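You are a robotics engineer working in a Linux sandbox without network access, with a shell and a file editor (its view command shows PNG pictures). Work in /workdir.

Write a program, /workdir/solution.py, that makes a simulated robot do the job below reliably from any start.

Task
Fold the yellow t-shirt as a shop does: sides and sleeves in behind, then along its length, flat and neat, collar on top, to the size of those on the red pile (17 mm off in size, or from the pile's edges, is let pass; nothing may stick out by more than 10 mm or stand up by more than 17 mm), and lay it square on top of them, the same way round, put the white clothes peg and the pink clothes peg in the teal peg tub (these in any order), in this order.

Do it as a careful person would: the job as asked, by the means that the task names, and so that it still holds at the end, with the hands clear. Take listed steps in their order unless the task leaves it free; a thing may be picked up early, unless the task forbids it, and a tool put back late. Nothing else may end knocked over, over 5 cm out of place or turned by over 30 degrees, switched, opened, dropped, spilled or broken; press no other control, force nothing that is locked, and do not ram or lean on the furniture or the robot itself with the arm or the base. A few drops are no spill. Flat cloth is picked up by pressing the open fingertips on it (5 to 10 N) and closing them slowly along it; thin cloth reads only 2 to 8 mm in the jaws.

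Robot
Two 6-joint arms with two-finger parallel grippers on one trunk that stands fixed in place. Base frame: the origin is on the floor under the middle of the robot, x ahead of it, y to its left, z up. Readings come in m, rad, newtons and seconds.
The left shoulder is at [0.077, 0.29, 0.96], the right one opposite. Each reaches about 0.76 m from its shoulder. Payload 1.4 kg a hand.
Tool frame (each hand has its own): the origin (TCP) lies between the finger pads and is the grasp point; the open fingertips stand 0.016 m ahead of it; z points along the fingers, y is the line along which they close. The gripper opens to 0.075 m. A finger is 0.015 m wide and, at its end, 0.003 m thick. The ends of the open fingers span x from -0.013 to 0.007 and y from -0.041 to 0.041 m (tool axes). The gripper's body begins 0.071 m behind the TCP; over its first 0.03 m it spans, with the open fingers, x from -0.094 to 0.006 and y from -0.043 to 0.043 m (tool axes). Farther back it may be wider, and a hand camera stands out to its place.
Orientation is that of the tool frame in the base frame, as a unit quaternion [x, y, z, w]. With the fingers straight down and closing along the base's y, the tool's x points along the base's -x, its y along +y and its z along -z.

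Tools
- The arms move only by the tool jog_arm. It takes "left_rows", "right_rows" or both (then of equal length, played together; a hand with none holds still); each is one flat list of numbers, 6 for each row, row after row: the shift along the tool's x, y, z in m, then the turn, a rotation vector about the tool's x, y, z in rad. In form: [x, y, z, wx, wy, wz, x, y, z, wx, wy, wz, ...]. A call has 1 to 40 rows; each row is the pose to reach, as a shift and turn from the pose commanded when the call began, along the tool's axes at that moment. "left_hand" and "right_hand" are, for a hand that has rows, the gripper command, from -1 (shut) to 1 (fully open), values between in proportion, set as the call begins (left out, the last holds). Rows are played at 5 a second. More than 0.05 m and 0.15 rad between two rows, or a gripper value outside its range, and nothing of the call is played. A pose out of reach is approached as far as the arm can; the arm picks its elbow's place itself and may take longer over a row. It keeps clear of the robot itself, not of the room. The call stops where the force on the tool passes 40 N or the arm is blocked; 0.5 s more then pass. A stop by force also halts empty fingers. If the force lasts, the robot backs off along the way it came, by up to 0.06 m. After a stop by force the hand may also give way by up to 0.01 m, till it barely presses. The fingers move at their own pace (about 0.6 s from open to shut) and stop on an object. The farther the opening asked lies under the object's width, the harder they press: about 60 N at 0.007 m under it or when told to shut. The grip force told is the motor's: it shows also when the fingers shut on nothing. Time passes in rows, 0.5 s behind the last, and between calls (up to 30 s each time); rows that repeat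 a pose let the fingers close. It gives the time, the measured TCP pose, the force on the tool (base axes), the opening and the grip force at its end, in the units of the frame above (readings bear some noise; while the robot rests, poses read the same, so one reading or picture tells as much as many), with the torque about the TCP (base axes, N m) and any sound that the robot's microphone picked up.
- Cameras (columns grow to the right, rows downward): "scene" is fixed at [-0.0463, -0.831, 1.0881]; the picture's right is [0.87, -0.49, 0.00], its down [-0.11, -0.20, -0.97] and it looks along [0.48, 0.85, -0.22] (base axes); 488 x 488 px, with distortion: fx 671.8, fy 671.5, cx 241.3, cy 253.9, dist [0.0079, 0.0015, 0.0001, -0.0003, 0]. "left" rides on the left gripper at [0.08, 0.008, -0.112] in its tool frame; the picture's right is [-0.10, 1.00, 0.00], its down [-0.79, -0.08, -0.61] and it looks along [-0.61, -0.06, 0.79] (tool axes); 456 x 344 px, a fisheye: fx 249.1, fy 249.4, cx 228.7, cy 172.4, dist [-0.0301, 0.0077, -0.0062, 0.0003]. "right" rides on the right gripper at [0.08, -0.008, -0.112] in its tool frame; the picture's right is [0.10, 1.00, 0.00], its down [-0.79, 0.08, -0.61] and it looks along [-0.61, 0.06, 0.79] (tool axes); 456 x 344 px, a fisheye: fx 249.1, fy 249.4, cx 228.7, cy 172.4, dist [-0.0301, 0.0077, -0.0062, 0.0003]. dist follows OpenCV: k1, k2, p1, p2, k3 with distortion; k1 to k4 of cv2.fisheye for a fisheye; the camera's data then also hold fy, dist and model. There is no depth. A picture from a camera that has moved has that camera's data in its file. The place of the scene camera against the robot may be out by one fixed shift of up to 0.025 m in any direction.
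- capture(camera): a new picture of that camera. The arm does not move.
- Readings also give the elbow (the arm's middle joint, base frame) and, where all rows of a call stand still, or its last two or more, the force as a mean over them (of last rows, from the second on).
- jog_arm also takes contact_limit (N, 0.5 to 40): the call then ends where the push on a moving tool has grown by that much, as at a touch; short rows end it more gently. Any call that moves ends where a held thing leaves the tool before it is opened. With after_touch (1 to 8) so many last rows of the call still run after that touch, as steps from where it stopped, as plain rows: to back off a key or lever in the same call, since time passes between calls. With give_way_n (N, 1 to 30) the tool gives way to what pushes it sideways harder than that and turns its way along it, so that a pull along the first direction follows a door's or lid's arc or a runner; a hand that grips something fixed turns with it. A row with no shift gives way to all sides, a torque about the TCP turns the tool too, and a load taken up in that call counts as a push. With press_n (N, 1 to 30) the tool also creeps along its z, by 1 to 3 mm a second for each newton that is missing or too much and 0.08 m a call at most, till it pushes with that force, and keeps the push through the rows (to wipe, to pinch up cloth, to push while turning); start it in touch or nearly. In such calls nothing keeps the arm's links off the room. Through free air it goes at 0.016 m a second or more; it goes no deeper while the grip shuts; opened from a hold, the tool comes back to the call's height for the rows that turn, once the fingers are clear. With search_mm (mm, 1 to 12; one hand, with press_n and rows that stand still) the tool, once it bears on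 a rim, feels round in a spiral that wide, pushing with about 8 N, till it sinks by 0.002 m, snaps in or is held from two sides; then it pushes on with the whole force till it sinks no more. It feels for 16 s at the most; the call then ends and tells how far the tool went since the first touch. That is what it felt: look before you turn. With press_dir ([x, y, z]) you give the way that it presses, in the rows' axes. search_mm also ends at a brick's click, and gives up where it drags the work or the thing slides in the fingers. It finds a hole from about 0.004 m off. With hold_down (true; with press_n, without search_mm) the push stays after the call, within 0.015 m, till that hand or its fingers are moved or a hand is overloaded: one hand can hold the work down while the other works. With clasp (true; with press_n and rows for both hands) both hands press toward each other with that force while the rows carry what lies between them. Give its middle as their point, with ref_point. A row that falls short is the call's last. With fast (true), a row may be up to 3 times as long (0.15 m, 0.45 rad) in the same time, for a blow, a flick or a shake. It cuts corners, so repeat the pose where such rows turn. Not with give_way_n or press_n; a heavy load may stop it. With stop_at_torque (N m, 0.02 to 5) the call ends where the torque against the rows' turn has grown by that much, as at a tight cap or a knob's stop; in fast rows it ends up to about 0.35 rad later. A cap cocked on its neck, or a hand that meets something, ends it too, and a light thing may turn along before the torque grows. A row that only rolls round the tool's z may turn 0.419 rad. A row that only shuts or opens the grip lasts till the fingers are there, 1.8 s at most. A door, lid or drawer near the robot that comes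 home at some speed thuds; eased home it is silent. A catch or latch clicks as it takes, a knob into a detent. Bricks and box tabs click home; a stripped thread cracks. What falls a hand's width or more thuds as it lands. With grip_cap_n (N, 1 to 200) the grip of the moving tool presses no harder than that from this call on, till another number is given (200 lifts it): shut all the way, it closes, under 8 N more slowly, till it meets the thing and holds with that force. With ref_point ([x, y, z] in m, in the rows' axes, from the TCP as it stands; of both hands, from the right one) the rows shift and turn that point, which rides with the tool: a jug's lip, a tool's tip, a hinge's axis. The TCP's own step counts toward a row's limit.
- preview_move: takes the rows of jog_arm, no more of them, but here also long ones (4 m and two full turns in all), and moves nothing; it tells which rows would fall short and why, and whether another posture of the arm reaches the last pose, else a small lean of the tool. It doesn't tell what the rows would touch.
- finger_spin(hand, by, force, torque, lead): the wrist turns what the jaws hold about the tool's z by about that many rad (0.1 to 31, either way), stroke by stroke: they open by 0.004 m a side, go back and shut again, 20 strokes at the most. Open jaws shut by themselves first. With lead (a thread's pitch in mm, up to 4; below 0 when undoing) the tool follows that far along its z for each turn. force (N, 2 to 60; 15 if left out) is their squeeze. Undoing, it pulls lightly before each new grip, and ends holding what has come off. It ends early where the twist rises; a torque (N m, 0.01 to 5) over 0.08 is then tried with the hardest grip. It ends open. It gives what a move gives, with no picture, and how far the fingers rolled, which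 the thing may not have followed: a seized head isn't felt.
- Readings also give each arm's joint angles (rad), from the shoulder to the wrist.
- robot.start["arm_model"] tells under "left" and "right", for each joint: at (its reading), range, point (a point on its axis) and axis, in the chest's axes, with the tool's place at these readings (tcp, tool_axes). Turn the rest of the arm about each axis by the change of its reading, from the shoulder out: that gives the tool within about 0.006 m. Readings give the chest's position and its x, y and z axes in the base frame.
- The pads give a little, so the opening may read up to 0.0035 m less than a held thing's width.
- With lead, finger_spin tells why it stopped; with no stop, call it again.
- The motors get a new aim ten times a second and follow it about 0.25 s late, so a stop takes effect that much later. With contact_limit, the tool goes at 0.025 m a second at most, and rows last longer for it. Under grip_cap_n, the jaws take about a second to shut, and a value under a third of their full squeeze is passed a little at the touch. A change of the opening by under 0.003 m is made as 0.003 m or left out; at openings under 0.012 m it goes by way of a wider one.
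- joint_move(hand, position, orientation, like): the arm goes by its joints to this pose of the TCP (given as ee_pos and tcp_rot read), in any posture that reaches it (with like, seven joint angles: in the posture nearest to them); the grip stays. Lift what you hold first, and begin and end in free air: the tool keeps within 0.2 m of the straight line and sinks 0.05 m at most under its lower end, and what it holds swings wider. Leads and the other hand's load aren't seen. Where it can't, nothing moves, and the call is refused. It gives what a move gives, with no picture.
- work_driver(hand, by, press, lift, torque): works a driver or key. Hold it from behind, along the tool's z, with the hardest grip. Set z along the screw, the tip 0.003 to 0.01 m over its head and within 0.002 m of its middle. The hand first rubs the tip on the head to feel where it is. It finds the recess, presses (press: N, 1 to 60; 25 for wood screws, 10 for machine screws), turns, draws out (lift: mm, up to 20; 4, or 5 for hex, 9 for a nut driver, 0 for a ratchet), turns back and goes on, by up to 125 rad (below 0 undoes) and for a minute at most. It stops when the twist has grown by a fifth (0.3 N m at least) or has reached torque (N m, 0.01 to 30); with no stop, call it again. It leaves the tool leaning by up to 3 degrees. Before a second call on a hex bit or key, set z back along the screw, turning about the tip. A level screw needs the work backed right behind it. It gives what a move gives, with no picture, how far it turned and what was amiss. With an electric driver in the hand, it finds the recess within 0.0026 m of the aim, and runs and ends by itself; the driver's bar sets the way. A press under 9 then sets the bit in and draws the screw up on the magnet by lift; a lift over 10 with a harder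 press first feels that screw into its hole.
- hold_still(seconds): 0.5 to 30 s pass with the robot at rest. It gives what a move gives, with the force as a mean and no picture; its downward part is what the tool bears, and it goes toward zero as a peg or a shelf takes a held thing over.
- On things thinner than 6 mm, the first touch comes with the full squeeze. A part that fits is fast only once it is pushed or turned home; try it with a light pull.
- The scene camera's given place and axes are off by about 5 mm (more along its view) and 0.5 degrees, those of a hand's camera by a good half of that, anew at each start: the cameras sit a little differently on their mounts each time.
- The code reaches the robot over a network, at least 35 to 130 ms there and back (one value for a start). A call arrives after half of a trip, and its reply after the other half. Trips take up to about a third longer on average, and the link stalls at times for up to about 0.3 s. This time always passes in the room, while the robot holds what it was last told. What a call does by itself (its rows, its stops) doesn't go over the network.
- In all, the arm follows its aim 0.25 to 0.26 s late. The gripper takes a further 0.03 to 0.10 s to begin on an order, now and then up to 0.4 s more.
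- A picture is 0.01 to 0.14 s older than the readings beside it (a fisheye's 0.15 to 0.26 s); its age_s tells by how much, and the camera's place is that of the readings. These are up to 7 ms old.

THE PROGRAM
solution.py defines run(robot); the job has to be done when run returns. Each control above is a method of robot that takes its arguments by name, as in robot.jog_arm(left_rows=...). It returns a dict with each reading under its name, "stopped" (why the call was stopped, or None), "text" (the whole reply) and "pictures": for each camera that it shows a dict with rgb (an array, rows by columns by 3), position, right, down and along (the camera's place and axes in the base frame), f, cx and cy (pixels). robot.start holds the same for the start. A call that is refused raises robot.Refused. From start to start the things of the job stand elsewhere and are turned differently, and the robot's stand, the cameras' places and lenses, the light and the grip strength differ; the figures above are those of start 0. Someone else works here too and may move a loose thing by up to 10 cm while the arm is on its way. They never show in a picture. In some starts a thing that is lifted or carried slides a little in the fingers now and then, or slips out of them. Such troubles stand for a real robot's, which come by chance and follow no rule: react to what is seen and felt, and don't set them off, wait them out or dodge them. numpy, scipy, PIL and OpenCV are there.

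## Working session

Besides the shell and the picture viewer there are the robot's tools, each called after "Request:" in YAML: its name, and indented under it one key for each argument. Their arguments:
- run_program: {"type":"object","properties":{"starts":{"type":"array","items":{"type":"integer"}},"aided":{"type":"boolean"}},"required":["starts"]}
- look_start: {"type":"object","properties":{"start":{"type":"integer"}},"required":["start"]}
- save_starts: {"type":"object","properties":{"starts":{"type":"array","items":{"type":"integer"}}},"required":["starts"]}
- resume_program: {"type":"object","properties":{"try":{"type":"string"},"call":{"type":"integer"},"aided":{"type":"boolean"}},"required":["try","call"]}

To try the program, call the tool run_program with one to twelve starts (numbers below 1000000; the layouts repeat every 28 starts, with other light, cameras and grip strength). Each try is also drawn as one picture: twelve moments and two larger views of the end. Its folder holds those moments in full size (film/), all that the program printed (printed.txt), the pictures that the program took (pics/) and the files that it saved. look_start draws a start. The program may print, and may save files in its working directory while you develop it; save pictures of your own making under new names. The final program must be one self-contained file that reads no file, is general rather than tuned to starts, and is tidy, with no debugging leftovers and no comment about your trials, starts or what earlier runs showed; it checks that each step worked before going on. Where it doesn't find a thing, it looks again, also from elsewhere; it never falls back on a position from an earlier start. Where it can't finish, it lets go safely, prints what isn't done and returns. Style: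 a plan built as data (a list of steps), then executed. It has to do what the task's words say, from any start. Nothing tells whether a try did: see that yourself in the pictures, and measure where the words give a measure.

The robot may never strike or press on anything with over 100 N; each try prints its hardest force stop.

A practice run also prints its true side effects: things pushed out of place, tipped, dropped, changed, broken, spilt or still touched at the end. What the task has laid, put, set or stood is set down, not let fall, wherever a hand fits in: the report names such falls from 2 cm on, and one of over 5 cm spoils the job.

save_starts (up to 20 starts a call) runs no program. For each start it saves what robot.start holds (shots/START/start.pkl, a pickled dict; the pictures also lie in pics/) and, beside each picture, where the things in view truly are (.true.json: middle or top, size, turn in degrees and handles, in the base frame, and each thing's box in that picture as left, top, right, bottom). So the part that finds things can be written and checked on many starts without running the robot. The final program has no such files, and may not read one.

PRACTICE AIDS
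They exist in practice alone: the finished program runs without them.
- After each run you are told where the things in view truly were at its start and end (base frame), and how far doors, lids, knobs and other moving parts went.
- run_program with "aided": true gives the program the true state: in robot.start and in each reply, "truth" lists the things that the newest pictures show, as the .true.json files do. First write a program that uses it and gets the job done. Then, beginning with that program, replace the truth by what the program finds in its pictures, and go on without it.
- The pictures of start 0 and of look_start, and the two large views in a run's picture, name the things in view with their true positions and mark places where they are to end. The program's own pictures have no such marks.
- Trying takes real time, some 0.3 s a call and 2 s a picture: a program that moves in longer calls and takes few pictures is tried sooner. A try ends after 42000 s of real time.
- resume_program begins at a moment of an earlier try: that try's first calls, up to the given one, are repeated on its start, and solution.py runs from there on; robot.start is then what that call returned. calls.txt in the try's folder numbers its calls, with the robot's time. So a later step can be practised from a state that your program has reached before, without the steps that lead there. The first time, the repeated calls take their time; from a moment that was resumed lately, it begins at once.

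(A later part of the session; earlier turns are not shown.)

```bash
cd /workdir && cat src/e_planner.py src/f_shapes.py
```

```text
# ---------------------------------------------------------------- planning the arms' postures

BALLS = np.array([0.02, 0.03, 0.03, 0.05, 0.038, 0.027, 0.016, 0.048, 0.046, 0.06, 0.048, 0.045, 0.05, 0.04, 0.04, 0.04])
TRANSIT_ROWS, HOVER_HEIGHTS, HOVER_ASIDE = 7, (0.085, 0.05, 0.025, 0.01), (0.06, 0.025, 0.0, 0.0)
TOUCH_ROW = TRANSIT_ROWS + len(HOVER_HEIGHTS)
OPEN_ROW, HOLD_ROW = TOUCH_ROW + 1, TOUCH_ROW + 2


def bodies(base, q):
    """For many postures at once: the fingertips, the tool's y and z axes, and the centres of the arm's BALLS."""
    swing, lift, bend, tilt, yaw, roll = np.moveaxis(q[..., None], -2, 0)
    out = np.concatenate([np.cos(swing), np.sin(swing), 0 * swing], -1)
    side = out[..., [1, 0, 2]] * [-1, 1, 0]

    def ray(angle):
        return np.sin(angle) * out + np.cos(angle) * UP

    elbow = base + SHOULDER * out + UPPER_ARM * ray(lift)
    knuckle = elbow + FOREARM * ray(lift + bend + FOREARM_BEND)
    back, ahead, under = -ray(lift + bend), ray(lift + bend + tilt), ray(lift + bend + tilt + np.pi / 2)
    wrist = knuckle + WRIST * ahead
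    across, z = np.cos(yaw) * side + np.sin(yaw) * ahead, np.cos(yaw) * ahead - np.sin(yaw) * side
    x, y = np.cos(roll) * under + np.sin(roll) * across, np.cos(roll) * across - np.sin(roll) * under
    tip = wrist + TIP[0] * x + TIP[2] * z
    roots = tip - 0.03 * x - 0.07 * z
    return tip, y, z, np.stack([
        tip - 0.008 * x - 0.035 * z, roots + 0.033 * y, roots - 0.033 * y, wrist + 0.082 * z, wrist + 0.04 * z,
        tip + 0.08 * x - 0.13 * z, tip + 0.035 * x - 0.13 * z, wrist, wrist - 0.045 * under, knuckle,
        knuckle + 0.08 * back, knuckle + 0.16 * back, knuckle + 0.24 * back,
        *(base + share * (elbow - base) for share in (0.25, 0.5, 0.75))], -2)


class Block:
    """An upright box that the arms keep clear of."""

    def __init__(self, centre, turn, half, top):
        self.centre, self.turn, self.half, self.top = np.asarray(centre, float), turn, np.asarray(half, float), top

    def beyond(self, places):
        return abs((np.asarray(places)[..., :2] - self.centre) @ rot_z(self.turn)[:2, :2]) - self.half

    def gap(self, places):
        """Signed distance of places (x, y) or points (x, y, z)."""
        over = self.beyond(places)
        if np.shape(places)[-1] == 3:
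            over = np.concatenate([over, places[..., 2:] - self.top], -1)
        return norm(np.maximum(over, 0)) + np.minimum(over.max(-1), 0)


TRUNK = [Block((0.0, 0.0), 0.0, (0.158, 0.445), 0.897), Block((0.0, 0.0), 0.0, (0.03, 0.03), 2.0)]


class Grasp:
    """How the open fingers take hold, and the `least` that they then hold.

    They touch down with `force`, `slide` on over the table, and shut while the hand moves on by `scoop`. To let go they
    open by `release`. The hand gives other things a `berth`.
    """

    def __init__(self, opening, force, least, release, scoop=0.0, slide=0.0, berth=0.012):
        self.opening, self.force, self.least, self.release = opening, force, least, release
        self.scoop, self.slide, self.berth = scoop, slide, berth


class Way:
    """Where a hand's fingertips are to be row by row, the direction in which they close, and their lean that way.

    `twist`, `tilt` and `slack` say by how much the closing, the pointing and the place may comfortably be off.
    """

    def __init__(self, places, closing, twist, lean=0.0, tilt=0.8, slack=0.001):
        self.places = np.array(places, float)
        self.closing, self.twist, self.lean, self.tilt, self.slack = (np.broadcast_to(v, len(self.places)).astype(float)
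                                                                      for v in (closing, twist, lean, tilt, slack))
        self.pointing = np.c_[(heading(self.closing) * np.sin(self.lean)).T, -np.cos(self.lean)]

    @classmethod
    def like(cls, places, tool, slack):
        """A way on which the hand keeps this orientation."""
        way = cls(places, angle_of(np.cross(UP, tool[:, 0]) if abs(tool[2, 1]) > 0.7 else tool[:, 1]), 0.2, 0.0, 0.3, slack)
        way.pointing[:] = tool[:, 2]
        return way

    def with_approach(self, grasp, side):
        """The way with an approach before it that comes down from the arm's own `side`."""
        first, inward = np.r_[np.zeros(HOLD_ROW, int), :len(self.places)], heading(self.closing[0])
        way = Way(*(v[first] for v in (self.places, self.closing, self.twist, self.lean, self.tilt, self.slack)))
        way.places[:HOLD_ROW] -= grasp.scoop * np.r_[inward * np.cos(self.lean[0]), np.sin(self.lean[0])]
        way.places[:OPEN_ROW, :2] -= grasp.slide * inward
        way.places[:TOUCH_ROW, 2] += np.r_[[0.15] * TRANSIT_ROWS, HOVER_HEIGHTS]
        way.places[TRANSIT_ROWS:TOUCH_ROW, 1] += side * np.array(HOVER_ASIDE)
        way.slack[TRANSIT_ROWS:TOUCH_ROW] += 0.2 * np.array(HOVER_ASIDE)
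        way.twist[:TRANSIT_ROWS] = way.tilt[:TRANSIT_ROWS] = way.slack[:TRANSIT_ROWS] = 9.0
        return way


class Course:
    """Joint tracks along the hands' ways that keep within the joints' ranges and clear of everything.

    With a `grasp`, they begin with the approach that it needs.
    """

    def __init__(self, ways, blocks, grasp=None):
        self.arms, self.blocks, self.grasp = list(ways), blocks, grasp
        self.ways = [way.with_approach(grasp, arm.sign * (len(ways) - 1)) if grasp else way for arm, way in ways.items()]
        self.length, self.row = len(self.ways[0].places), HOLD_ROW if grasp else 0
        rows = np.arange(self.length)[:, None]
        self.transit = (rows < TRANSIT_ROWS) & bool(grasp)
        self.berth = np.r_[0.012, 0.012, [grasp.berth if grasp else 0.012] * 7] + 0.02 * self.transit
        self.level = (rows == TOUCH_ROW) & bool(grasp and not grasp.slide)
        self.pressing = self.level & bool(grasp and grasp.force)
        self.start = np.concatenate([arm.aim + arm.joint_error(arm.aim) for arm in self.arms])
        self.idle = [bodies(arm.partner.base, arm.partner.aim)[3] for arm in self.arms]
        guesses = itertools.product(*(self.guesses(arm, way) for arm, way in zip(self.arms, self.ways)))
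        rough = min((self.improve(np.hstack(guess), 7) for guess in guesses), key=lambda result: result[0])
        self.cost, q = self.improve(rough[1], 25)
        jumps = np.diff(q[self.row:], axis=0, prepend=q[[self.row]] if grasp else self.start[None])
        self.fault = max(abs(self.strains(q)[0]).max(), abs(jumps).max() / 0.12)
        self.sound = self.fault < 5
        self.tracks = {arm: np.array([row - arm.joint_error(row) for row in q[:, 6 * i:6 * i + 6]])
                       for i, arm in enumerate(self.arms)}

    def part(self, rows):
        return {arm: np.array([np.interp(rows, np.arange(self.length), joint) for joint in track.T]).T
                for arm, track in self.tracks.items()}

    def guesses(self, arm, way):
        bearings = np.unwrap([arm.bearing(p) for p in way.places])
        rolls = np.unwrap(bearings + np.pi / 2 - way.closing, period=np.pi) * (way.twist.min() < 3)
        wanted = (rolls.max() + rolls.min()) / 2 if self.grasp else rolls[0] - arm.aim[5]
        rolls -= np.pi * np.round(wanted / np.pi)
        other = rolls - np.pi * np.sign(rolls.mean() + 1e-9)
        leans = np.clip((arm.distance(way.places) - 0.42) * 3, 0, 1.3) + 3 * np.maximum(way.places[:, 2] - 0.95, 0)
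        options = [rolls] + [other] * bool(self.grasp and abs(other).max() < 2.4)
        if way.lean.min() > 1.2:
            sides = (-1, 1) if self.grasp else np.sign(arm.aimed_pose()[1][2:, 1])
            bearings, leans, options = way.closing, way.lean, np.outer(sides, np.full(self.length, np.pi / 2))
        if not self.grasp:
            yield np.tile(arm.aim, (self.length, 1))
        for option in options:
            q = np.array([inverse(arm.base, p, tool_frame(bearing, min(lean, 1.7), roll))
                          for p, bearing, lean, roll in zip(way.places, bearings, leans, np.clip(option, -1.9, 1.9))])
            if self.grasp:
                q[:TRANSIT_ROWS] = np.linspace(arm.aim, q[0], TRANSIT_ROWS + 1)[1:]
            yield np.clip(q, JOINT_LOW + 0.1, JOINT_HIGH)

    def strains(self, q):
        """What must hold and what is only wished for, each scaled so that 1 is slight."""
        musts, wishes, balls = [], [], []
        for i, (arm, way) in enumerate(zip(self.arms, self.ways)):
            joints = q[..., 6 * i:6 * i + 6]
            read = joints - arm.error[:6]
            tip, y, z, centres = bodies(arm.base + arm.error[22:25], joints)
            balls.append(np.stack([centres, bodies(arm.base, read)[3]]))
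            hand = balls[-1][..., 1:10, :]
            gaps = [block.gap(hand[0]) - self.berth for block in self.blocks] + [block.gap(hand[1]) - 0.032 for block in TRUNK]
            gaps = np.min(gaps + [hand[0][..., 2] - TABLE - 0.002, norm(hand[1] - arm.base) - 0.082], 0) - BALLS[1:10]
            musts += [(tip - way.places) / way.slack[:, None], np.minimum(gaps, 0) / 0.002,
                      np.maximum(TABLE + 0.1 - tip[..., 2:], 0) * self.transit / 0.005,
                      (read - np.clip(read, JOINT_LOW, JOINT_HIGH)) / 0.005, y[..., 2:] * self.level / 0.015,
                      np.maximum(z[..., 2:] + 0.69, 0) * self.pressing / 0.01,
                      np.maximum(0.85 - read[..., 2:3], 0) * self.pressing / 0.06]
            astray = y[..., 0] * np.sin(way.closing) - y[..., 1] * np.cos(way.closing)
            wishes += [np.stack([astray, 0.7 * (y * way.pointing).sum(-1)], -1) / way.twist[:, None],
                       (z - way.pointing) / way.tilt[:, None], np.maximum(1.2 - read[..., 2:3], 0) / 0.35]
        one, other = (balls + self.idle)[:2]
        gaps = (norm(one[..., None, :] - other[..., None, :, :]) - BALLS - BALLS[:, None]).min((0, -1))
        musts.append(np.maximum(0.028 + 0.05 * self.transit - gaps, 0) / 0.002)
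        wishes.append(np.maximum(0.06 - gaps, 0) / 0.03)
        return np.concatenate(musts, -1), np.concatenate(wishes, -1)

    def improve(self, q, rounds):
        """Damped Gauss-Newton on the strains and on the tracks' roughness."""
        count, width = q.shape
        stiffness, damping = 0.2**-2, 30.0

        def cost_of(track):
            steps = np.diff(track, axis=0, prepend=self.start[None])
            return sum((part**2).sum() for part in self.strains(track)) + stiffness * (steps**2).sum()

        cost = cost_of(q)
        for _ in range(rounds):
            strain = np.concatenate(self.strains(q + 1e-5 * np.eye(width + 1, width, -1)[:, None]), -1)
            change = ((strain[1:] - strain[0]) * 1e5).transpose(1, 0, 2)
            steps = np.diff(q, axis=0, prepend=self.start[None], append=q[-1:])
            slope = (change @ strain[0][..., None])[..., 0] - stiffness * np.diff(steps, axis=0)
            squares, bands = change @ change.transpose(0, 2, 1), np.zeros((width + 1, count, width))
            for k in range(width):
                bands[k, :, :width - k] = np.diagonal(squares, k, 1, 2)
            bands[width] = -stiffness
            diagonal = bands[0] + stiffness * np.r_[[2] * (count - 1), 1][:, None]
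            for _ in range(6):
                bands[0] = diagonal + damping
                trial = q - solveh_banded(bands.reshape(width + 1, -1), slope.ravel(), lower=True).reshape(q.shape)
                gain = cost - cost_of(trial)
                damping *= 0.4 if gain > 0 else 8
                if gain > 0:
                    q, cost = trial, cost - gain
                    break
            if gain < 0.02:
                break
        return cost, q


# ---------------------------------------------------------------- outlines and patterns

class Line:
    """Evenly spaced points along a line, with the normals to its right."""

    def __init__(self, corners, step=0.004):
        corners = np.asarray(corners, float)
        along = np.r_[0, np.cumsum(norm(np.diff(corners, axis=0)))]
        marks = np.linspace(0, along[-1], max(int(along[-1] / step), 1) + 1)
        knots = np.array([np.interp(marks, along, column) for column in corners.T]).T
        self.points, self.normals = (knots[1:] + knots[:-1]) / 2, unit(np.diff(knots, axis=0))[:, ::-1] * [1, -1]

    def __add__(self, other):
        joined = copy.copy(self)
        joined.points, joined.normals = np.r_[self.points, other.points], np.r_[self.normals, other.normals]
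        return joined

    def part(self, chosen, frame):
        """The chosen points, as they lie in this frame."""
        line = copy.copy(self)
        line.points, line.normals = frame.local(self.points[chosen]), self.normals[chosen] @ frame.axes.T
        return line

    def widened(self, by):
        return self.points + by * self.normals


class Frame:
    """Where a pattern lies on the table, or many such places at once."""

    def __init__(self, origin, turn):
        self.origin, self.turn = np.asarray(origin, float), turn
        self.across, self.up = self.axes = np.array([heading(turn).T, heading(turn + np.pi / 2).T])

    def __call__(self, *local):
        local = np.squeeze(local)
        return self.origin + local[..., :1] * self.across + local[..., 1:] * self.up

    def __getitem__(self, index):
        return Frame(self.origin[index], self.turn[index])

    def local(self, places):
        return (places - self.origin) @ self.axes.T


class Outline(Line):
    """The rim of the largest patch of a mask."""

    def __init__(self, mask, grid):
        contours = cv2.findContours(mask.astype(np.uint8), cv2.RETR_EXTERNAL, cv2.CHAIN_APPROX_NONE)[0]
        contour = max(contours, key=cv2.contourArea)
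        self.grid, self.area = grid, cv2.contourArea(contour) * grid.cell**2
        self.mask = cv2.drawContours(np.zeros(mask.shape, np.uint8), [contour], 0, 1, -1)
        rim = ndimage.gaussian_filter1d(grid.places(contour[:, 0]), 0.002 / grid.cell, axis=0, mode="wrap")
        super().__init__(np.r_[rim, rim[:1]], 0.002)
        self.normals = unit(ndimage.gaussian_filter1d(self.normals, 1.5, axis=0, mode="wrap"))
        self.points += self.normals * grid.cell / 2
        self.centre = centroid(self.points)
        self.tree = cKDTree(np.c_[self.points, 0.008 * self.normals])

    def misses(self, pattern, frame):
        """For each point of the placed pattern, how far off the rim is in place and direction, and its index."""
        return self.tree.query(np.c_[frame(pattern.points), 0.008 * pattern.normals @ frame.axes])

    def agreement(self, pattern, frame, tolerance=0.005):
        return np.exp(-0.5 * (self.misses(pattern, frame)[0] / tolerance)**2).mean()

    def refine(self, pattern, frame, reach=0.015, tolerance=0.004):
        for scale in np.geomspace(reach, tolerance, 8):
            misses, nearest = self.misses(pattern, frame)
            points, normals = frame(pattern.points), pattern.normals @ frame.axes
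            pivot = points.mean(0)
            rows = np.c_[normals, (left_of((points - pivot).T).T * normals).sum(1)]
            weighted = rows.T / (1 + (misses / scale)**2)**2
            step = np.linalg.solve(weighted @ rows + np.diag([0.3, 0.3, 0.003]),
                                   weighted @ ((self.points[nearest] - points) * normals).sum(1))
            frame = Frame(pivot + step[:2] + rot_z(step[2])[:2, :2] @ (frame.origin - pivot), frame.turn + step[2])
        return frame

    def find(self, pattern, count=8):
        """The frames in which the pattern fits best, best first."""
        points, normals, peaks = self.points[::2], self.normals[::2], []
        pivot = pattern.points.mean(0)
        for turn in np.arange(0, 2 * np.pi, 0.1):
            frame = Frame((0, 0), turn)
            i, j = np.nonzero(normals @ (pattern.normals @ frame.axes).T > 0.95)
            votes, xs, ys = np.histogram2d(*(points[i] - frame(pattern.points - pivot)[j] - self.centre).T,
                                           np.arange(-0.4, 0.4, 0.008))
            votes = cv2.GaussianBlur(votes, (0, 0), 1)
            x, y = np.unravel_index(votes.argmax(), votes.shape)
            peaks.append((votes.max(), Frame(self.centre + [xs[x] + 0.004, ys[y] + 0.004] - frame(pivot), turn)))
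        frames = [self.refine(pattern, frame) for _, frame in sorted(peaks, key=lambda peak: -peak[0])[:count]]
        return sorted(frames, key=lambda frame: -self.agreement(pattern, frame))


def mirrored(corners):
    return [(-x, y) for x, y in corners[::-1]]


def both_sides(corners):
    return {1: Line(corners), -1: Line(mirrored(corners))}


# The flat shirt: x runs across it and y up from the middle of its hem.
HALF_BODY, ARMPIT, NECK_PEAK = 0.159, 0.258, (0.051, 0.437)
SHOULDER_END, CUFF = (0.137, 0.394), [(0.195, 0.240), (0.240, 0.311)]
HALF_COLLAR = [(0.075, 0.421), (0.060, 0.427), NECK_PEAK, (0.036, 0.429), (0.02, 0.425), (0.0, 0.423)]
COLLAR = Line(HALF_COLLAR + mirrored(HALF_COLLAR))
SLOPES = both_sides([SHOULDER_END, HALF_COLLAR[0]])
SLEEVES = both_sides([(HALF_BODY, ARMPIT), *CUFF, (0.21, 0.343), (0.173, 0.373), SHOULDER_END])
SIDES = both_sides([(HALF_BODY, 0.0), (HALF_BODY, ARMPIT - 0.02)])
HEMS = both_sides([(0.0, 0.0), (HALF_BODY, 0.0)])
YOKE = COLLAR + SLOPES[1] + SLOPES[-1]
BODY = YOKE + SIDES[1] + SIDES[-1] + HEMS[1] + HEMS[-1]


class Packet:
    """The rectangle that a folded shirt fills, from its outline and roughly its turn."""

    def __init__(self, outline, turn):
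        for _ in range(4):
            askew = wrap(angle_of(outline.normals.T) - turn, np.pi / 2)
            straight = (abs(askew) < 0.25) & (Frame(outline.centre, turn).local(outline.points)[:, 1] < 0.07)
            turn += askew[straight].sum() / (straight.sum() + 1)
        frame = Frame(outline.centre, turn)
        x, y = frame.local(outline.points).T
        left, right = (np.median(x[(abs(y) < 0.06) & (side * x > 0)]) for side in (-1, 1))
        fold, top = np.median(y[(abs(x) < 0.05) & (y < 0)]), (y[x < 0].max() + y[x > 0].max()) / 2
        self.frame = Frame(frame((left + right) / 2, (fold + top) / 2), turn)
        self.size, self.outline = np.array([right - left, top - fold]), outline
        self.bounds, self.bulge = np.ptp([x, y], axis=1), max(left - x.min(), x.max() - right, fold - y.min())
```

```bash
cd /workdir && cat src/h_hands.py src/i_sight.py src/k_fold.py src/y_plan.py
```

```text
# ---------------------------------------------------------------- taking hold and letting go

HOLDS_CLOTH = 0.0008
PINCH = Grasp(0.036, 7.0, HOLDS_CLOTH, 0.018, scoop=0.018, berth=0.028)
WIDE_PINCH = Grasp(0.052, 7.0, 0.0014, 0.028, scoop=0.026, berth=0.024)


def worry(margin, scale=0.02):
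    """A cost that is 1 with no margin left and fades as the margin grows."""
    return np.logaddexp(0, -margin / scale)**2 / np.log(2)**2


def station(place, height, closing, twist, lean=0.0, tilt=0.8):
    return (*place, height, closing, twist, lean, tilt)


def ways_through(stations, step):
    """Ways through stations (x, y, height, closing, twist, lean, tilt); all hands pass their n-th station together."""
    stations = {arm: np.array(rows, float) for arm, rows in stations.items()}
    lengths = np.max([norm(np.diff(rows * [1, 1, 1, 0.06, 0, 0.08, 0], axis=0)) for rows in stations.values()], 0)
    along = np.r_[0, np.cumsum((lengths + 1e-6) / step)]
    marks = np.linspace(0, along[-1], int(np.ceil(along[-1])) + 1)
    ways = {}
    for arm, rows in stations.items():
        x, y, height, closing, twist, lean, tilt = (np.interp(marks, along, column) for column in rows.T)
        ways[arm] = Way(np.c_[x, y, TABLE + height], closing, twist, lean, tilt)
    return ways


class Hands:
    """Pinches, carries and lets go."""

    def __init__(self, rig, scene):
        self.rig, self.scene = rig, scene

    def plan(self, options, grasp=PINCH, but=None):
        """The course for the first of these sets of ways that the arms can follow, or None."""
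        self.rig.rest(*self.rig.arms)
        for ways in options:
            course = Course(ways, self.scene.blocks(but), grasp)
            if course.sound and (but or self.clears_pegs(course)) and self.rig.allows(course.tracks):
                return course
        return None

    def clears_pegs(self, course):
        spread = 0.0 if course.grasp.slide else course.grasp.opening / 2
        return all(min(peg.gap(way.places).min(), peg.gap(way.places[TOUCH_ROW]) - spread) > 0.012
                   for name, peg in self.scene.things.items() if name in PEGS for way in course.ways)

    def take(self, course):
        """Sets the open fingertips down, presses and shuts them; True if each hand then holds enough."""
        rig, arms, grasp = self.rig, course.arms, course.grasp
        self.scene.shirt_views = []
        slide = np.linspace(TOUCH_ROW, OPEN_ROW, 1 + round(grasp.slide / 0.008))
        descent = np.r_[TRANSIT_ROWS + 1:OPEN_ROW, TOUCH_ROW, slide]
        pushes = grasp.force * np.r_[np.zeros(len(HOVER_HEIGHTS)), 0.4, np.ones(len(slide))]
        press = 0.0 if grasp.slide else grasp.force
        if (rig.play(course.part(np.r_[:TRANSIT_ROWS + 1]), dict.fromkeys(arms, grasp.opening))
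                and rig.play(course.part(descent), push=pushes)
                and rig.play(course.part([OPEN_ROW + 0.5]), dict.fromkeys(arms, grasp.opening / 2), press)
                and rig.play(course.part([HOLD_ROW] * 2), dict.fromkeys(arms, 0.0), press)
                and min(arm.width for arm in arms) >= grasp.least):
            for arm in arms:
                arm.holding = True
            return True
        self.let_go(arms, grasp.opening, grasp.slide)
        return False

    def advance(self, course, row):
        """Plays the course forward or backward to this row; False if the robot broke off."""
        rows = np.linspace(course.row, row, abs(row - course.row) + 1).round().astype(int)
        arrived = len(rows) == 1 or self.rig.play(course.part(rows[1:]))
        off = sum(norm(track - arm.read) for arm, track in course.part(rows).items())
        course.row = row if arrived else rows[off.argmin()]
        return arrived

    def follow(self, course, row=-1):
        """Goes on along the course as long as all hands hold; True if they still do at this row."""
        for _ in range(3):
            arrived = self.advance(course, row % course.length)
            if min(arm.width for arm in course.arms) < HOLDS_CLOTH:
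                break
            if arrived:
                return True
        return False

    def set_down(self, course):
        """Takes whatever is still held to the end of the course, and lets go there."""
        any(self.advance(course, course.length - 1) for _ in range(3))
        self.let_go(course.arms, course.grasp.release, course.grasp.slide, [way.pointing[-1] for way in course.ways])

    def let_go(self, arms, opening, slide=0.0, pointings=(-UP, -UP)):
        """Opens the fingers and draws them out: level by `slide`, along themselves, up and apart.

        Fingers that lean against their wanted `pointings` lie over the cloth; they leave forward and so turn it out.
        """
        ways = {}
        for arm, wanted in zip(arms, pointings):
            arm.holding, (p, tool) = False, arm.aimed_pose()
            out = unit(UP - wanted) if tool[:2, 2] @ wanted[:2] < -0.1 else -tool[:, 2]
            level = p - np.outer(np.r_[0, 0, 0.015:slide:0.015], unit(tool[:, 2] * [1, 1, 0]))
            away = level[-1] + np.outer([0.006, 0.02, 0.04, 0.05, 0.05], out) * (0.4 if slide else 1.0)
            away += np.c_[np.zeros(5), np.multiply([0, 0, 0, 0.02, 0.06], arm.sign * (len(arms) - 1)),
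                          [0, 0.002, 0.015, 0.05, 0.07]]
            ways[arm] = Way.like(np.r_[level, away], tool, np.r_[[0.001] * len(level), 0.002, 0.003, 0.005, 0.01, 0.015])
        self.rig.play(Course(ways, self.scene.blocks(*PEGS)).tracks, dict.fromkeys(arms, opening))
        for arm in arms:
            if not arm.in_step:
                self.rig.recover(arm)
        self.rig.grip(dict.fromkeys(arms, 0.0), 2)
        for arm in [arm for arm in arms if arm.width > HOLDS_CLOTH]:
            self.shake_off(arm)

    def shake_off(self, arm):
        """Shakes the open fingers, ever higher up, till neither their width nor the camera tells of cloth on them."""
        self.rig.rest(arm.partner)
        place = arm.aimed_pose()[0][:2]
        for height in (0.15, 0.22, 0.3, 0.3, 0.3):
            place = arm.within_reach(place, height + 0.15)
            q = np.clip(arm.joints_for(above(place, height), tool_frame(arm.bearing(place), 0.5)), JOINT_LOW, JOINT_HIGH)
            self.rig.swing({arm: q}, {arm: JAW_OPEN})
            self.rig.play({arm: q + np.outer([1, 1, -1, -1] * 3 + [0], (0.0, 0.06, 0.0, 0.0, 0.12, 0.15))})
            view = self.rig.view_from(arm, np.maximum(q - (0, 0, 0, 1.0, 0, 0), JOINT_LOW))
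            if arm.width < HOLDS_CLOTH and Colours(view.image()).shirt[AT_FINGERTIPS].mean() < 0.03:
                return
        raise Trouble("the shirt clings to the fingers")


# ---------------------------------------------------------------- seeing the shirt

FLANKS = {side: SLOPES[side] + SLEEVES[side] + SIDES[side] for side in (1, -1)}
CORNERS = {side: SIDES[side] + HEMS[side] for side in (1, -1)}
OPEN_SHOULDER = COLLAR + SLOPES[-1]
OPEN_HALF = COLLAR + FLANKS[-1] + HEMS[-1]
WHOLE_SHIRT = BODY + SLEEVES[1] + SLEEVES[-1]
PINCH_DEPTH, HEM_DEPTH = 0.027, 0.033


class Grip:
    """Where the inner finger stands on the cloth, the direction in which the outer one closes, and its leeway."""

    def __init__(self, place, closing, twist):
        self.place, self.closing, self.twist = place, closing, twist

    def suited_to(self, arm):
        """The grip crossing the rim as obliquely as this arm needs to reach it."""
        swivel = min(np.linspace(-0.9, 0.9, 13), key=lambda turn: abs(turn) - 40 * min(
            arm.spare_pinch(self.place, self.closing + turn, self.twist) + 0.01, 0))
        inward = PINCH_DEPTH * heading(self.closing)
        return Grip(self.place + (np.cos(swivel) - 1) * inward + np.sin(swivel) / 2 * left_of(inward),
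                    self.closing + swivel, self.twist)


class Sight:
    """The shirt from above: its outline, where the print on its chest shows, and what is `seen` at all."""

    def __init__(self, outline, colours, seen):
        self.outline, self.seen = outline, seen
        inside = ndimage.binary_erosion(outline.mask, iterations=4)
        self.print = outline.grid.all_places()[ndimage.binary_opening(colours.print & inside)]
        near = seen & (ndimage.distance_transform_edt(outline.mask == 0) * outline.grid.cell < 0.05)
        self.pegs = {name: outline.grid.all_places()[ndimage.binary_opening(colours.things[name] & near)] for name in PEGS}

    def face_up(self, frame):
        return (norm(self.print - frame(0.0, 0.283)) < 0.08).sum() * self.outline.grid.cell**2 > 1.5e-4

    def pose(self):
        """The frame in which the flat shirt explains most of the outline."""
        patterns = (BODY, *FLANKS.values(), CORNERS[1] + CORNERS[-1])
        frames = [frame for pattern in patterns for frame in self.outline.find(pattern, 5)]
        return max(frames, key=lambda frame: self.shows(WHOLE_SHIRT, frame))

    def shows(self, pattern, frame):
        return self.outline.agreement(pattern, frame, 0.008)

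    def edge_grip(self, index, twist, depth=PINCH_DEPTH):
        """A grip across the rim at one of its points."""
        points = self.outline.points
        along = points[(index + 7) % len(points)] - points[index - 7]
        inward = left_of(unit(along))
        return Grip(points[index] + depth * inward, angle_of(inward), twist)

    def grip_near(self, place, twist):
        return self.edge_grip(norm(self.outline.points - place).argmin(), twist)

    def hem_grip(self, frame, side):
        """A grip at this corner of the hem; None if the rim has no corner thereabouts."""
        points = frame.local(self.outline.points) * [side, 1]
        off = norm(points - (HALF_BODY, 0.0))
        index = np.where(off < 0.16, points @ (0.7, -1.0), -np.inf).argmax()
        return self.edge_grip(index, 0.8) if off[index] < 0.12 else None

    def open_side(self):
        """The frames that go with the hem's corner and with the shoulder on the side x < 0; None unless both show."""
        yokes = [self.outline.refine(OPEN_SHOULDER, frame, 0.008)
                 for pattern in (OPEN_SHOULDER + SLEEVES[-1], OPEN_HALF) for frame in self.outline.find(pattern, 5)]
        yoke = max(yokes, key=lambda frame: self.shows(OPEN_SHOULDER, frame) + 2 * self.shows(WHOLE_SHIRT, frame))
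        for hem in self.outline.find(CORNERS[-1], 16):
            if (min(self.shows(CORNERS[-1], hem), self.shows(OPEN_SHOULDER, yoke)) > 0.72
                    and abs(wrap(hem.turn - yoke.turn)) < 0.6 and norm(hem(-0.11, 0.25) - yoke(-0.11, 0.25)) < 0.05):
                return hem, yoke
        return None

    def line_grips(self, frames, lines):
        """Grips at the hem and at the shoulder of the open side, so far from the shirt's middle."""
        for frame, line, sign, depth in zip(frames, lines, (1, -1), (HEM_DEPTH, PINCH_DEPTH)):
            points = frame.local(self.outline.points)
            edge = (sign * points[abs(points[:, 0] + line) < 0.003, 1]).min()
            yield Grip(frame(-line, sign * (edge + depth)), frame.turn + sign * np.pi / 2, 0.3)

    def plainer_side(self, frame):
        return max(FLANKS, key=lambda side: self.shows(FLANKS[side], frame))

    def shows_shoulder(self, frame, side):
        return norm(self.outline.points - frame(side * 0.13, 0.398)).min() < 0.035

    def grip_far_from(self, place):
        return self.edge_grip(norm(self.outline.points - place).argmax(), 0.7, 0.03)


class Eyes:
    """Looks for the shirt where it is expected, and farther afield till all of it is seen; views serve till a grasp."""

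    def __init__(self, rig, scene):
        self.rig, self.scene = rig, scene

    def sight(self, views, centre, height):
        grid = Grid(centre, 0.45, 0.0015)
        image, seen = top_view(views, grid, height)
        colours, on_table = Colours(image), self.scene.on_table(grid.all_places())
        mask = ndimage.binary_opening((colours.shirt | colours.print) & seen & on_table, iterations=2)
        return Sight(Outline(mask, grid), colours, seen) if mask.sum() * grid.cell**2 > 0.004 else None

    def look(self, height=0.005):
        centre, views = self.scene.shirt.mean(0), self.scene.shirt_views
        places = np.vstack([centre + (self.scene.shirt[k::1 + k] - centre) * share
                            for k, share in enumerate((1.0, 0.75, 0.5, 0.25))])
        for turn in range(5):
            size = norm(places - places.mean(0)).max()
            if turn or not views:
                views += self.rig.look_at(self.rig.by_distance(places.mean(0))[0], places, 1 + min(int(size / 0.11), 3))
            sight = self.sight(views, centre, height)
            if sight is None:
                places = self.scene.spots(0.07, [0.0]).origin
                continue
            outline, grid = sight.outline, sight.outline.grid
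            whole = np.r_[outline.points, grid.all_places()[::10, ::10][outline.mask[::10, ::10] > 0]]
            cut = whole[~grid.sample(ndimage.binary_erosion(sight.seen, iterations=5), whole)]
            if not len(cut):
                self.scene.shirt = outline.widened(0.03)[::10]
                return sight
            places, centre = disc(cut[len(cut) // 2], 0.1), outline.centre
        raise Trouble("the yellow shirt is not to be seen")


# ---------------------------------------------------------------- folding

STRIP_WIDTH, HEM_WIDTH = 0.17, 0.154
LANDING, DRIFT = {1: 0.31, -1: 0.297}, 0.01
SLEEVE_ROOT, SLEEVE_SLANT = np.array([-0.085, 0.413]), -0.7
OFF_SIZE, STICKING_OUT, STANDING_UP, FLAT_PACKET = 0.017, 0.01, 0.017, 0.026
PATIENCE = 6000.0
STRIP_AREA = list(itertools.product(np.linspace(-0.14, 0.13, 6), np.linspace(-0.03, 0.47, 10)))


class Strip:
    """The shirt with its sides `folded` in: its frame, at the middle of the hem, and its width along its length."""

    def __init__(self, outline, frame, folded):
        for _ in range(2):
            x, y = frame.local(outline.points).T
            facing = (outline.normals @ frame.axes.T)[:, 0] * (abs(y - 0.2) < 0.18)
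            slant, middle = np.mean([np.polyfit(y[side * facing > 0.7], x[side * facing > 0.7] - side * STRIP_WIDTH / 2, 1)
                                     for side in folded], 0)
            frame = Frame(frame(middle, np.median(y[(abs(x - middle) < 0.07) & (y < 0.2)])), frame.turn - slant)
        self.frame, self.points = frame, frame.local(outline.points)
        x, y = self.points.T
        self.length = y.max()
        self.sides = np.array([[pick(x[abs(y - share * self.length) < 0.015]) for pick in (min, max)]
                               for share in np.linspace(0.08, 0.85, 6)])
        self.widths = np.diff(self.sides)[:, 0]
        self.collar = frame.local(outline.find(COLLAR)[0](HALF_COLLAR[-1]))

    def farthest(self, *outward):
        return self.points[(self.points @ outward).argmax()]


class Folder:
    """Folds the spread shirt."""

    def __init__(self, rig, scene, hands, eyes, spreader):
        self.rig, self.scene, self.hands, self.eyes, self.spreader = rig, scene, hands, eyes, spreader
        self.frame = self.packet = None

    def take(self, options, grasp):
        """Takes hold of the cloth for the first of the ways that can be followed."""
        course = self.hands.plan(options, grasp)
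        if course is None:
            raise Trouble("the shirt is out of reach")
        if not self.hands.take(course):
            raise Miss("the fingers did not get hold of the shirt")
        return course

    def move(self, options, grasp=PINCH):
        course = self.take(options, grasp)
        held = self.hands.follow(course)
        self.hands.set_down(course)
        if not held:
            raise Trouble("the shirt slipped out of the fingers")
        return course

    def strip(self, *folded):
        strip = Strip(self.eyes.look(0.008).outline, self.frame, folded)
        self.frame = self.spreader.strip = strip.frame
        return strip

    def give_up_twisted(self):
        self.spreader.done.append("twist")
        raise Trouble("the shirt lies twisted")

    def fold_first_side(self):
        """Hangs the shirt by the line of the fold and lays it face down, the side on top."""
        sight = self.eyes.look()
        open_side = sight.open_side()
        grips = open_side and dict(zip(self.rig.arms, sight.line_grips(open_side, (HALF_BODY - HEM_FLAP, FOLD_LINE))))
        if grips and norm(grips[self.rig.left].place - grips[self.rig.right].place) < 0.33:
            self.give_up_twisted()
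        if not grips or not any(self.spreader.hang(grips, folding_lay(taut(*grips.values())), grasp)
                                for grasp in (WIDE_PINCH, PINCH)):
            raise Trouble("the line of the first fold is out of reach")
        sight = self.eyes.look()
        self.frame = sight.outline.find(OPEN_HALF)[0]
        if sight.shows(OPEN_HALF, self.frame) < 0.65 or sight.face_up(self.frame):
            self.give_up_twisted()
        strip = self.strip(1)
        askew = max(abs(strip.collar[0]), abs(strip.sides[:3] - (-HALF_BODY, STRIP_WIDTH / 2)).max())
        if askew > 0.02 or strip.farthest(-1.0, 0.1)[0] > -0.213:
            raise Trouble("the first side is not folded neatly")

    def turn_in(self, held, goal, closing, rise):
        """Turns the held point over the second fold, on a low arc."""
        frame = self.frame
        arc = ((0, -0.003, 0.8), (0.03, 0.015, 0.8), (0.3, rise, 0.6), (0.7, rise, 0.3), (1, 0.005 + 0.3 * rise, 0.15))
        stations = [station(frame(held + (goal - held) * share), height, frame.turn + closing * (1 - 2 * share), 0.3,
                            -share, tilt) for share, height, tilt in arc]
        self.move(ways_through({arm: stations}, 0.02) for arm in self.rig.arms)

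    def fold_second_side(self):
        held = self.strip(1).farthest(-1.0, -1.0) + (0.024, 0.012)
        self.turn_in(held, (STRIP_WIDTH - 2 * HEM_WIDTH - held[0], held[1] + 0.006), 0.0, 0.035)

    def fold_second_sleeve(self):
        """The hem has drawn the sleeve inward; laid at its own slant, it draws that pleat out again."""
        tip = self.strip(1).farthest(-1.0, 0.1)
        goal = SLEEVE_ROOT + norm(tip - SLEEVE_ROOT) * heading(SLEEVE_SLANT)
        self.turn_in(tip + (PINCH_DEPTH, 0.0), goal - (PINCH_DEPTH, 0.0), 0.6, 0.07)
        self.scene.shirt = self.frame(STRIP_AREA)
        if abs(self.strip(-1, 1).widths - STRIP_WIDTH).max() > 0.028:
            raise Trouble("the second side is not folded neatly")

    @staticmethod
    def collar_ways(strip, near, tow, slant):
        frame, stations = strip.frame, {}
        for arm, side, first in ((near.partner, -1, 1), (near, 1, slant)):
            x, top = strip.farthest(0.85 * side, 0.5) + 0.03 * heading(-ALONG - 0.7 * side)
            end = tow + LANDING[side] - top
            arc = ((top, -0.003, first, 0, 0.8), (top + 0.015, 0.02, first, 0, 0.8), (top + tow - 0.01, 0.07, 1, 0, 0.8),
                   (top + tow - 0.04, 0.09, 0.6, 0, 0.8), (tow + 0.235, 0.09, -0.4, -0.3, 0.8),
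                   (end + 0.07, 0.07, -1, -0.7, 0.5), (end, 0.024, -1, -1.0, 0.25))
            stations[arm] = [station(frame(x + DRIFT * max(-askew, 0), y), height, frame.turn - ALONG - 0.7 * side * askew,
                                     0.25, lean, tilt) for y, height, askew, lean, tilt in arc]
        return ways_through(stations, np.array([20, 22, 20, 25, 25, 18]) / 1000)

    def fold_length(self):
        """Draws the strip straight by its shoulders and turns them over onto the hem."""
        strip, frame = self.strip(-1, 1), self.frame
        options = (self.collar_ways(strip, near, tow, slant) for near in self.rig.arms[::-1] for slant in (1, 2)
                   for tow in np.arange(0.11, 0.38, 0.02) if near.spare_reach(frame(0.08, tow - 0.04), 0.03) > 0.03)
        course = self.move(options, WIDE_PINCH)
        self.spreader.strip = None
        shoulders = np.mean([way.places[-1, :2] for way in course.ways], 0)
        self.measure(Frame(shoulders + 0.06 * frame.up, frame.turn + np.pi), 0.0)

    def leeway(self):
        """The share of the tolerances that may be used: a margin is kept while there is time to fold the shirt anew."""
        return np.interp(self.rig.time / PATIENCE, (0.3, 0.7, 1.0), (0.88, 1.0, 1.25))

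    def measure(self, expected, height):
        self.scene.shirt = disc(expected.origin, 0.19)
        sight = self.eyes.look(height + 0.015)
        packet = self.packet = Packet(sight.outline, expected.turn)
        if abs(packet.size - FOLDED).max() > 0.025 or packet.bulge > (self.leeway() + 0.5) * STICKING_OUT:
            raise Trouble("the folded shirt is not of the pile's size")
        if (norm(sight.print - packet.frame(0.0, -0.035)) < 0.045).sum() * sight.outline.grid.cell**2 < 6e-4:
            raise Trouble("the front of the folded shirt does not lie on top")
        return packet


# ---------------------------------------------------------------- the plan

MOST_FRESH_STARTS, MOST_MISSES = 30, 2


class Step:
    """One step of the plan. If it fails, the plan goes on from the step named `otherwise`, or ends."""

    def __init__(self, name, action, *arguments, otherwise=None):
        self.name, self.action, self.arguments, self.otherwise = name, action, arguments, otherwise


def make_plan(rig):
    scene = Scene(rig)
    hands, eyes = Hands(rig, scene), Eyes(rig, scene)
    pegs = Pegs(rig, scene, hands)
    spreader = Spreader(rig, scene, hands, eyes, pegs)
    folder = Folder(rig, scene, hands, eyes, spreader)
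    stacker, inspector = Stacker(rig, scene, hands, eyes, folder), Inspector(rig, scene, folder)
    find, spread = "find the things", "spread the shirt"
    return [Step(find, scene.explore, otherwise=find),
            Step("move the pegs out of the way", pegs.clear_away, *PEGS, otherwise=spread),
            Step(spread, spreader.spread, otherwise=spread),
            Step("fold in the first side", folder.fold_first_side, otherwise=spread),
            Step("fold in the second side", folder.fold_second_side, otherwise=spread),
            Step("fold in the second sleeve", folder.fold_second_sleeve, otherwise=spread),
            Step("fold it along its length", folder.fold_length, otherwise=spread),
            Step("lay it on the pile", stacker.stack, otherwise=spread),
            Step("see that it lies neat on the pile", inspector.inspect, otherwise=spread),
            *(Step(f"put the {peg} in the tub", pegs.put_in_tub, peg) for peg in PEGS)]


def execute(plan, rig):
    """Does the steps in their order; gives those that are not done."""
    names, index, fresh_starts, misses = [step.name for step in plan], 0, 0, 0
    while index < len(plan):
        step = plan[index]
        try:
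            step.action(*step.arguments)
            index, misses = index + 1, 0
        except (Trouble, ValueError, TypeError, IndexError) as trouble:
            print(f"{step.name}: {trouble}")
            if isinstance(trouble, Miss) and misses < MOST_MISSES:
                misses += 1
            elif step.otherwise and fresh_starts < MOST_FRESH_STARTS and rig.time < PATIENCE:
                index, fresh_starts, misses = names.index(step.otherwise), fresh_starts + 1, 0
            else:
                break
    return names[index:]


def run(robot):
    rig = Rig(robot)
    left_undone = execute(make_plan(rig), rig)
    for arm in rig.arms:
        rig.rest(arm)
    print("Not done: " + ", ".join(left_undone) if left_undone else "Done.")
```

```bash
cd /workdir && cat dev/fitfilter.py dev/cachehaul.py dev/path.py
```

```text
import numpy as np,pickle
from scipy.optimize import least_squares
np.set_printoptions(suppress=True,linewidth=200)
H=[h for h in pickle.load(open('/tmp/hauls.pkl','rb')) if len(h['legs'])==4]
R=lambda t:np.array([[np.cos(t),np.sin(t)],[-np.sin(t),np.cos(t)]]); W=lambda a:(a+np.pi)%(2*np.pi)-np.pi
def run(h,P,area=.027,use=(0,2)):
    l=h['legs']; t=W(l[0]['turn']); e=l[0]['entry']; off=np.zeros(2); inn=[]; see=h['name'][-3:] not in ('198','226','208')
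    for k in range(4):
        Q=l[k]['places']; d=np.diff(Q,axis=0)
        for s,a,pt in zip(np.hypot(*d.T),np.arctan2(d[:,1],d[:,0]),l[k]['point'][1:]): t+=s*(np.sin(a-t-P['T'])/P['L']+(P['g2'] if k>1 else P['g'])*W(pt-e-t))
        if k in (0,2):
            x=np.zeros(2)
            if see:
                if (k,area) not in h:
                    s=h['S'][k]; c=s['cam']; f=(c[2]-(.03,0,.051)[k])/(c[2]-.051); q=c[:2]+(s['cells']-c[:2])*f-Q[-1]; h[k,area]=q[np.argsort(-q@R(t+2.3)[0])[:int(area/(.003*f)**2)]].mean(0); h['area',k]=len(q)*(.003*f)**2
                x=R(t+2.3)@h[k,area]-(P['a%d'%k],P['b%d'%k])-off
                if k in use: off=off+x*(P['ga%d'%k],P['gb%d'%k]); t+=x[1]*P['gt%d'%k]; e-=x[1]*P['gt%d'%k]*P['slip']
            inn+=list(x)
    r,c,ll,f=h['rclf']; y=R(t+2.3)@(np.array([r-ll,c-f])/2000-Q[-1])-(P['A'],P['B'])-off
    return np.r_[inn,y,h['t']-t]*1000
prior=dict(L=(.18,.05),T=(-.95,.2),g=(5.5,3),g2=(3,3),a0=(.12,.1),b0=(0,.1),a2=(.14,.1),b2=(0,.1),A=(.11,.1),B=(0,.1),ga0=(.25,.2),gb0=(.3,.2),gt0=(5,2),ga2=(.6,.2),gb2=(.3,.2),gt2=(2,2),slip=(.5,.4))
def fit(fix={},**kw):
    K=[k for k in prior if k not in fix]; x0,s=np.array([prior[k] for k in K]).T; E=lambda x:np.array([run(h,dict(zip(K,x),**fix),**kw) for h in H])
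    f=least_squares(lambda x:np.r_[(E(x)/[12,7,7,5,4,4,35]).ravel(),(x-x0)/s],x0,x_scale=s,loss='soft_l1',f_scale=2); e=E(f.x); ok=e[:,0]!=0
    print(fix,kw,round(f.cost,1),{k:round(v,3).item() for k,v in zip(K,f.x)},'\n   ',e[ok].std(0).round(1),e[~ok,4:].round().tolist())
fit(); fit(dict(g2=5,g=5,slip=1)); fit(dict(g2=5,g=5,slip=0)); fit(dict(g2=0,slip=1)); fit(dict(g2=0,slip=1),area=.023); fit(dict(g2=0,slip=1),area=.031);fit(dict(g2=0,slip=1),use=())
print([(round(h['area',0],3).item(),round(h['area',2],3).item()) for h in H if ('area',0) in h])
# cachehaul.py RUNS -> /tmp/hauls.pkl: masks in the pile's frame
exec(open('/workdir/dev/off.py').read())
import re
OUT=[]
for r in sorted(sum((glob.glob('runs/%s_start*'%x) for x in sys.argv[1:]),[])):
    t=open(r+'/log.txt').read(); LK=None
    for part in t.split('STEP lay it on')[1:]:
        part=part.split('STEP spread')[0]; R=re.search(r'RESULT (\[.*?\]) (\[.*?\]) (\[.*?\]) (\S+) rclf (\[.*?\])',part)
        if not R: continue
        LK=LK or pickle.load(open(r+'/looks.pkl','rb')); N=[int(n) for n in re.findall(r'\] look (\d+) ',part)]
        legs=[LK[n-1]['haul'] for n in [N[0]-1]+N if 'haul' in LK[n-1]]; P=Frame(*legs[-1]['pile']); S=[]
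        for n in N:
            s=sight_at(LK[n-1]); S.append(dict(cells=P.local(s.g.all_places()[::2,::2][s.outline.mask[::2,::2]>0]),rim=P.local(s.outline.points),cam=np.r_[P.local(views_of(LK[n-1])[0].position[:2]),views_of(LK[n-1])[0].position[2]-TABLE]))
        OUT.append(dict(name=r[5:],legs=legs,S=S,size=eval(R[1]),c=np.array(eval(R[3]))/1000,t=float(R[4]),rclf=eval(R[5])))
pickle.dump(OUT,open('/tmp/hauls.pkl','wb'))
exec(open('/workdir/dev/off.py').read())
def show(sc,h,name):
    G=Grid((.55,.25),.38,.0017); im=draw_scene(sc,G)
    for k in range(0,25,3):
        f=held_at(h.places[k],h.hold,h.turns[k]); c=(255,255-8*k,0); cv2.polylines(im,[G.pixels(f(SQUARE*FOLDED)).astype(np.int32)],True,c)
        cv2.line(im,*[tuple(G.pixels(p).astype(int)) for p in (h.places[k],h.places[k]-.18*heading(h.pointings[k]))],(255,255,255))
    cv2.polylines(im,[G.pixels(h.places).astype(np.int32)],False,(0,255,255)); cv2.putText(im,'%s cost %.1f'%(name,h.cost),(5,20),0,.6,(255,255,255),2)
    print(name,np.c_[sc.pile.local(h.places),wrap(h.turns-sc.pile.turn),h.pointings-h.turns-h.entry][::4].round(2).tolist()); return im
if __name__=='__main__':
  sc=scene_of(226); l,r=sc.rig.arms; f=Frame((.322,.334),6.266); ims=[]
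  for e in (.15,-.1,-.35,-.6): ims.append(show(sc,Haul(sc,l,f,np.array([.066,-.063]),ALONG+e),str(e)))
  save('tmp',tile(ims,4))
```

```bash
cd /workdir && ls /tmp/hauls.pkl && python3 dev/fitfilter.py | sed -n '7,8p' && cat dev/off.py | head -60 && grep -n "def look_at" -A32 src/c_motion.py
```

```text
/tmp/hauls.pkl
{'g2': 0, 'slip': 1} {} 59.1 {'L': 0.186, 'T': -0.98, 'g': 5.585, 'a0': 0.12, 'b0': 0.002, 'a2': 0.142, 'b2': -0.0, 'A': 0.111, 'B': 0.002, 'ga0': 0.269, 'gb0': 0.309, 'gt0': 5.539, 'ga2': 0.624, 'gb2': 0.303, 'gt2': -1.041} 
    [12.9  6.7  7.5  4.4  3.8  3.  33.7] [[2.0, -0.0, 39.0], [10.0, -7.0, 50.0], [-13.0, -0.0, -11.0]]
# offline access to the sources and to saved looks
import glob,pickle,os,sys
exec(''.join(open(f).read() for f in sorted(glob.glob('/workdir/src/[a-y]_*.py'))))
def save(name, img): cv2.imwrite('/workdir/pics/'+name + '.png', np.clip(img[..., ::-1], 0, 255).astype(np.uint8))
_S=pickle.load(open('/workdir/shots/0/start.pkl','rb'))
ARMS={s:Arm(s,_S) for s in ('left','right')}
def views_of(look):
    out=[]
    for t in look['views']:
        v=View(ARMS[t[0]],t[1] if t[1].ndim==3 else cv2.imdecode(t[1],1)[...,::-1]); v.position,v.axes,v.shut=t[2:5]; out.append(v)
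    return out
def looks(run): return pickle.load(open(glob.glob('/workdir/runs/'+run.rstrip('/')+'/looks.pkl')[0],'rb'))
def survey_of(n):
    D=pickle.load(open('/workdir/dev/sv/%d.pkl'%n,'rb'))
    for s,e in zip(('left','right'),D['errors']): ARMS[s]=Arm(s,D['start']); ARMS[s].error=e
    return D
def tile(ims,cols):
    ims=list(ims)
    while len(ims)%cols: ims.append(0*ims[0])
    return np.vstack([np.hstack(ims[i:i+cols]) for i in range(0,len(ims),cols)])
class _Robot: start=_S
_RIG=[]
def scene_of(n):
    if not _RIG: _RIG.append(Rig(_Robot))
    sc=Scene(_RIG[0]); D = pickle.load(open('/workdir/dev/scene/%d.pkl' % n, 'rb')); sc.rig.left.error, sc.rig.right.error = D['errors']; sc.survey.table, sc.survey.places, sc.shirt = D['table'], D['places'], disc(D['heap'], .17)
    sc.pile = Frame(*D['pile']); sc.things = {k: Block(**b) for k, b in D['things'].items()}
    for a in sc.rig.arms: a.aim=a.rest_joints()
    return sc
def draw_scene(sc,g):
    P=g.all_places(); im=np.zeros(P.shape[:2]+(3,),np.uint8); im[sc.survey.margin(P)>0]=(60,80,110)
    for k,b in list(sc.things.items())+[('t',TRUNK[0])]: im[b.gap(P)<0]={'pile':(190,50,50),'tub':(0,150,130)}.get(k,(130,130,130))
    for a in sc.rig.arms: cv2.circle(im,tuple(g.pixels(a.base).astype(int)),int(.65/g.cell),(0,160,0))
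    return im
def sight_at(look,h=None):
    g=Grid(look['c'],.4,.0015); im,seen=top_view(views_of(look),g,look['h'] if h is None else h); c=Colours(im); s=Sight(Outline(ndimage.binary_opening(c.shirt&seen,iterations=2),g),c,seen); s.im=im; s.g=g; return s
171:    def look_at(self, arm, places, count):
172-        """`count` views that together show these places on the table best."""
173-        quality = self.free_outlooks(arm)[:, None] * self.outlook_quality(arm, on_plane(places, 0.0))
174-        chosen = []
175-        for _ in range(3 * count):
176-            chosen = chosen[1:] if len(chosen) == count else chosen
177-            had = quality[chosen].max(0) if chosen else 0.0
178-            chosen.append(np.log(np.maximum(quality, had) + 0.01 * quality + 0.05).sum(1).argmax())
179-        postures = sorted(self.outlooks[arm][0][chosen], key=lambda q: abs(q - arm.aim).max())
180-        return [self.view_from(arm, np.clip(q - arm.joint_error(q), JOINT_LOW, JOINT_HIGH)) for q in postures]
181-
182-    def look_round(self, arm, places, count):
183-        """Views of these places from `count` different sides, taken as they are asked for."""
184-        self.rest(arm.partner)
185-        postures, cameras, _ = self.outlooks[arm]
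186-        merit = np.log(self.outlook_quality(arm, on_plane(places, 0.02)) + 0.05).sum(1)
187-        for _ in range(count):
188-            best = merit.argmax()
189-            merit[norm(cameras - cameras[best]) < 0.09] = -np.inf
190-            yield self.view_from(arm, np.clip(postures[best] - arm.joint_error(postures[best]), JOINT_LOW, JOINT_HIGH))
191-
192-    def by_distance(self, place):
193-        return sorted(self.arms, key=lambda arm: (arm.holding, arm.distance(place)))
194-
195-
```

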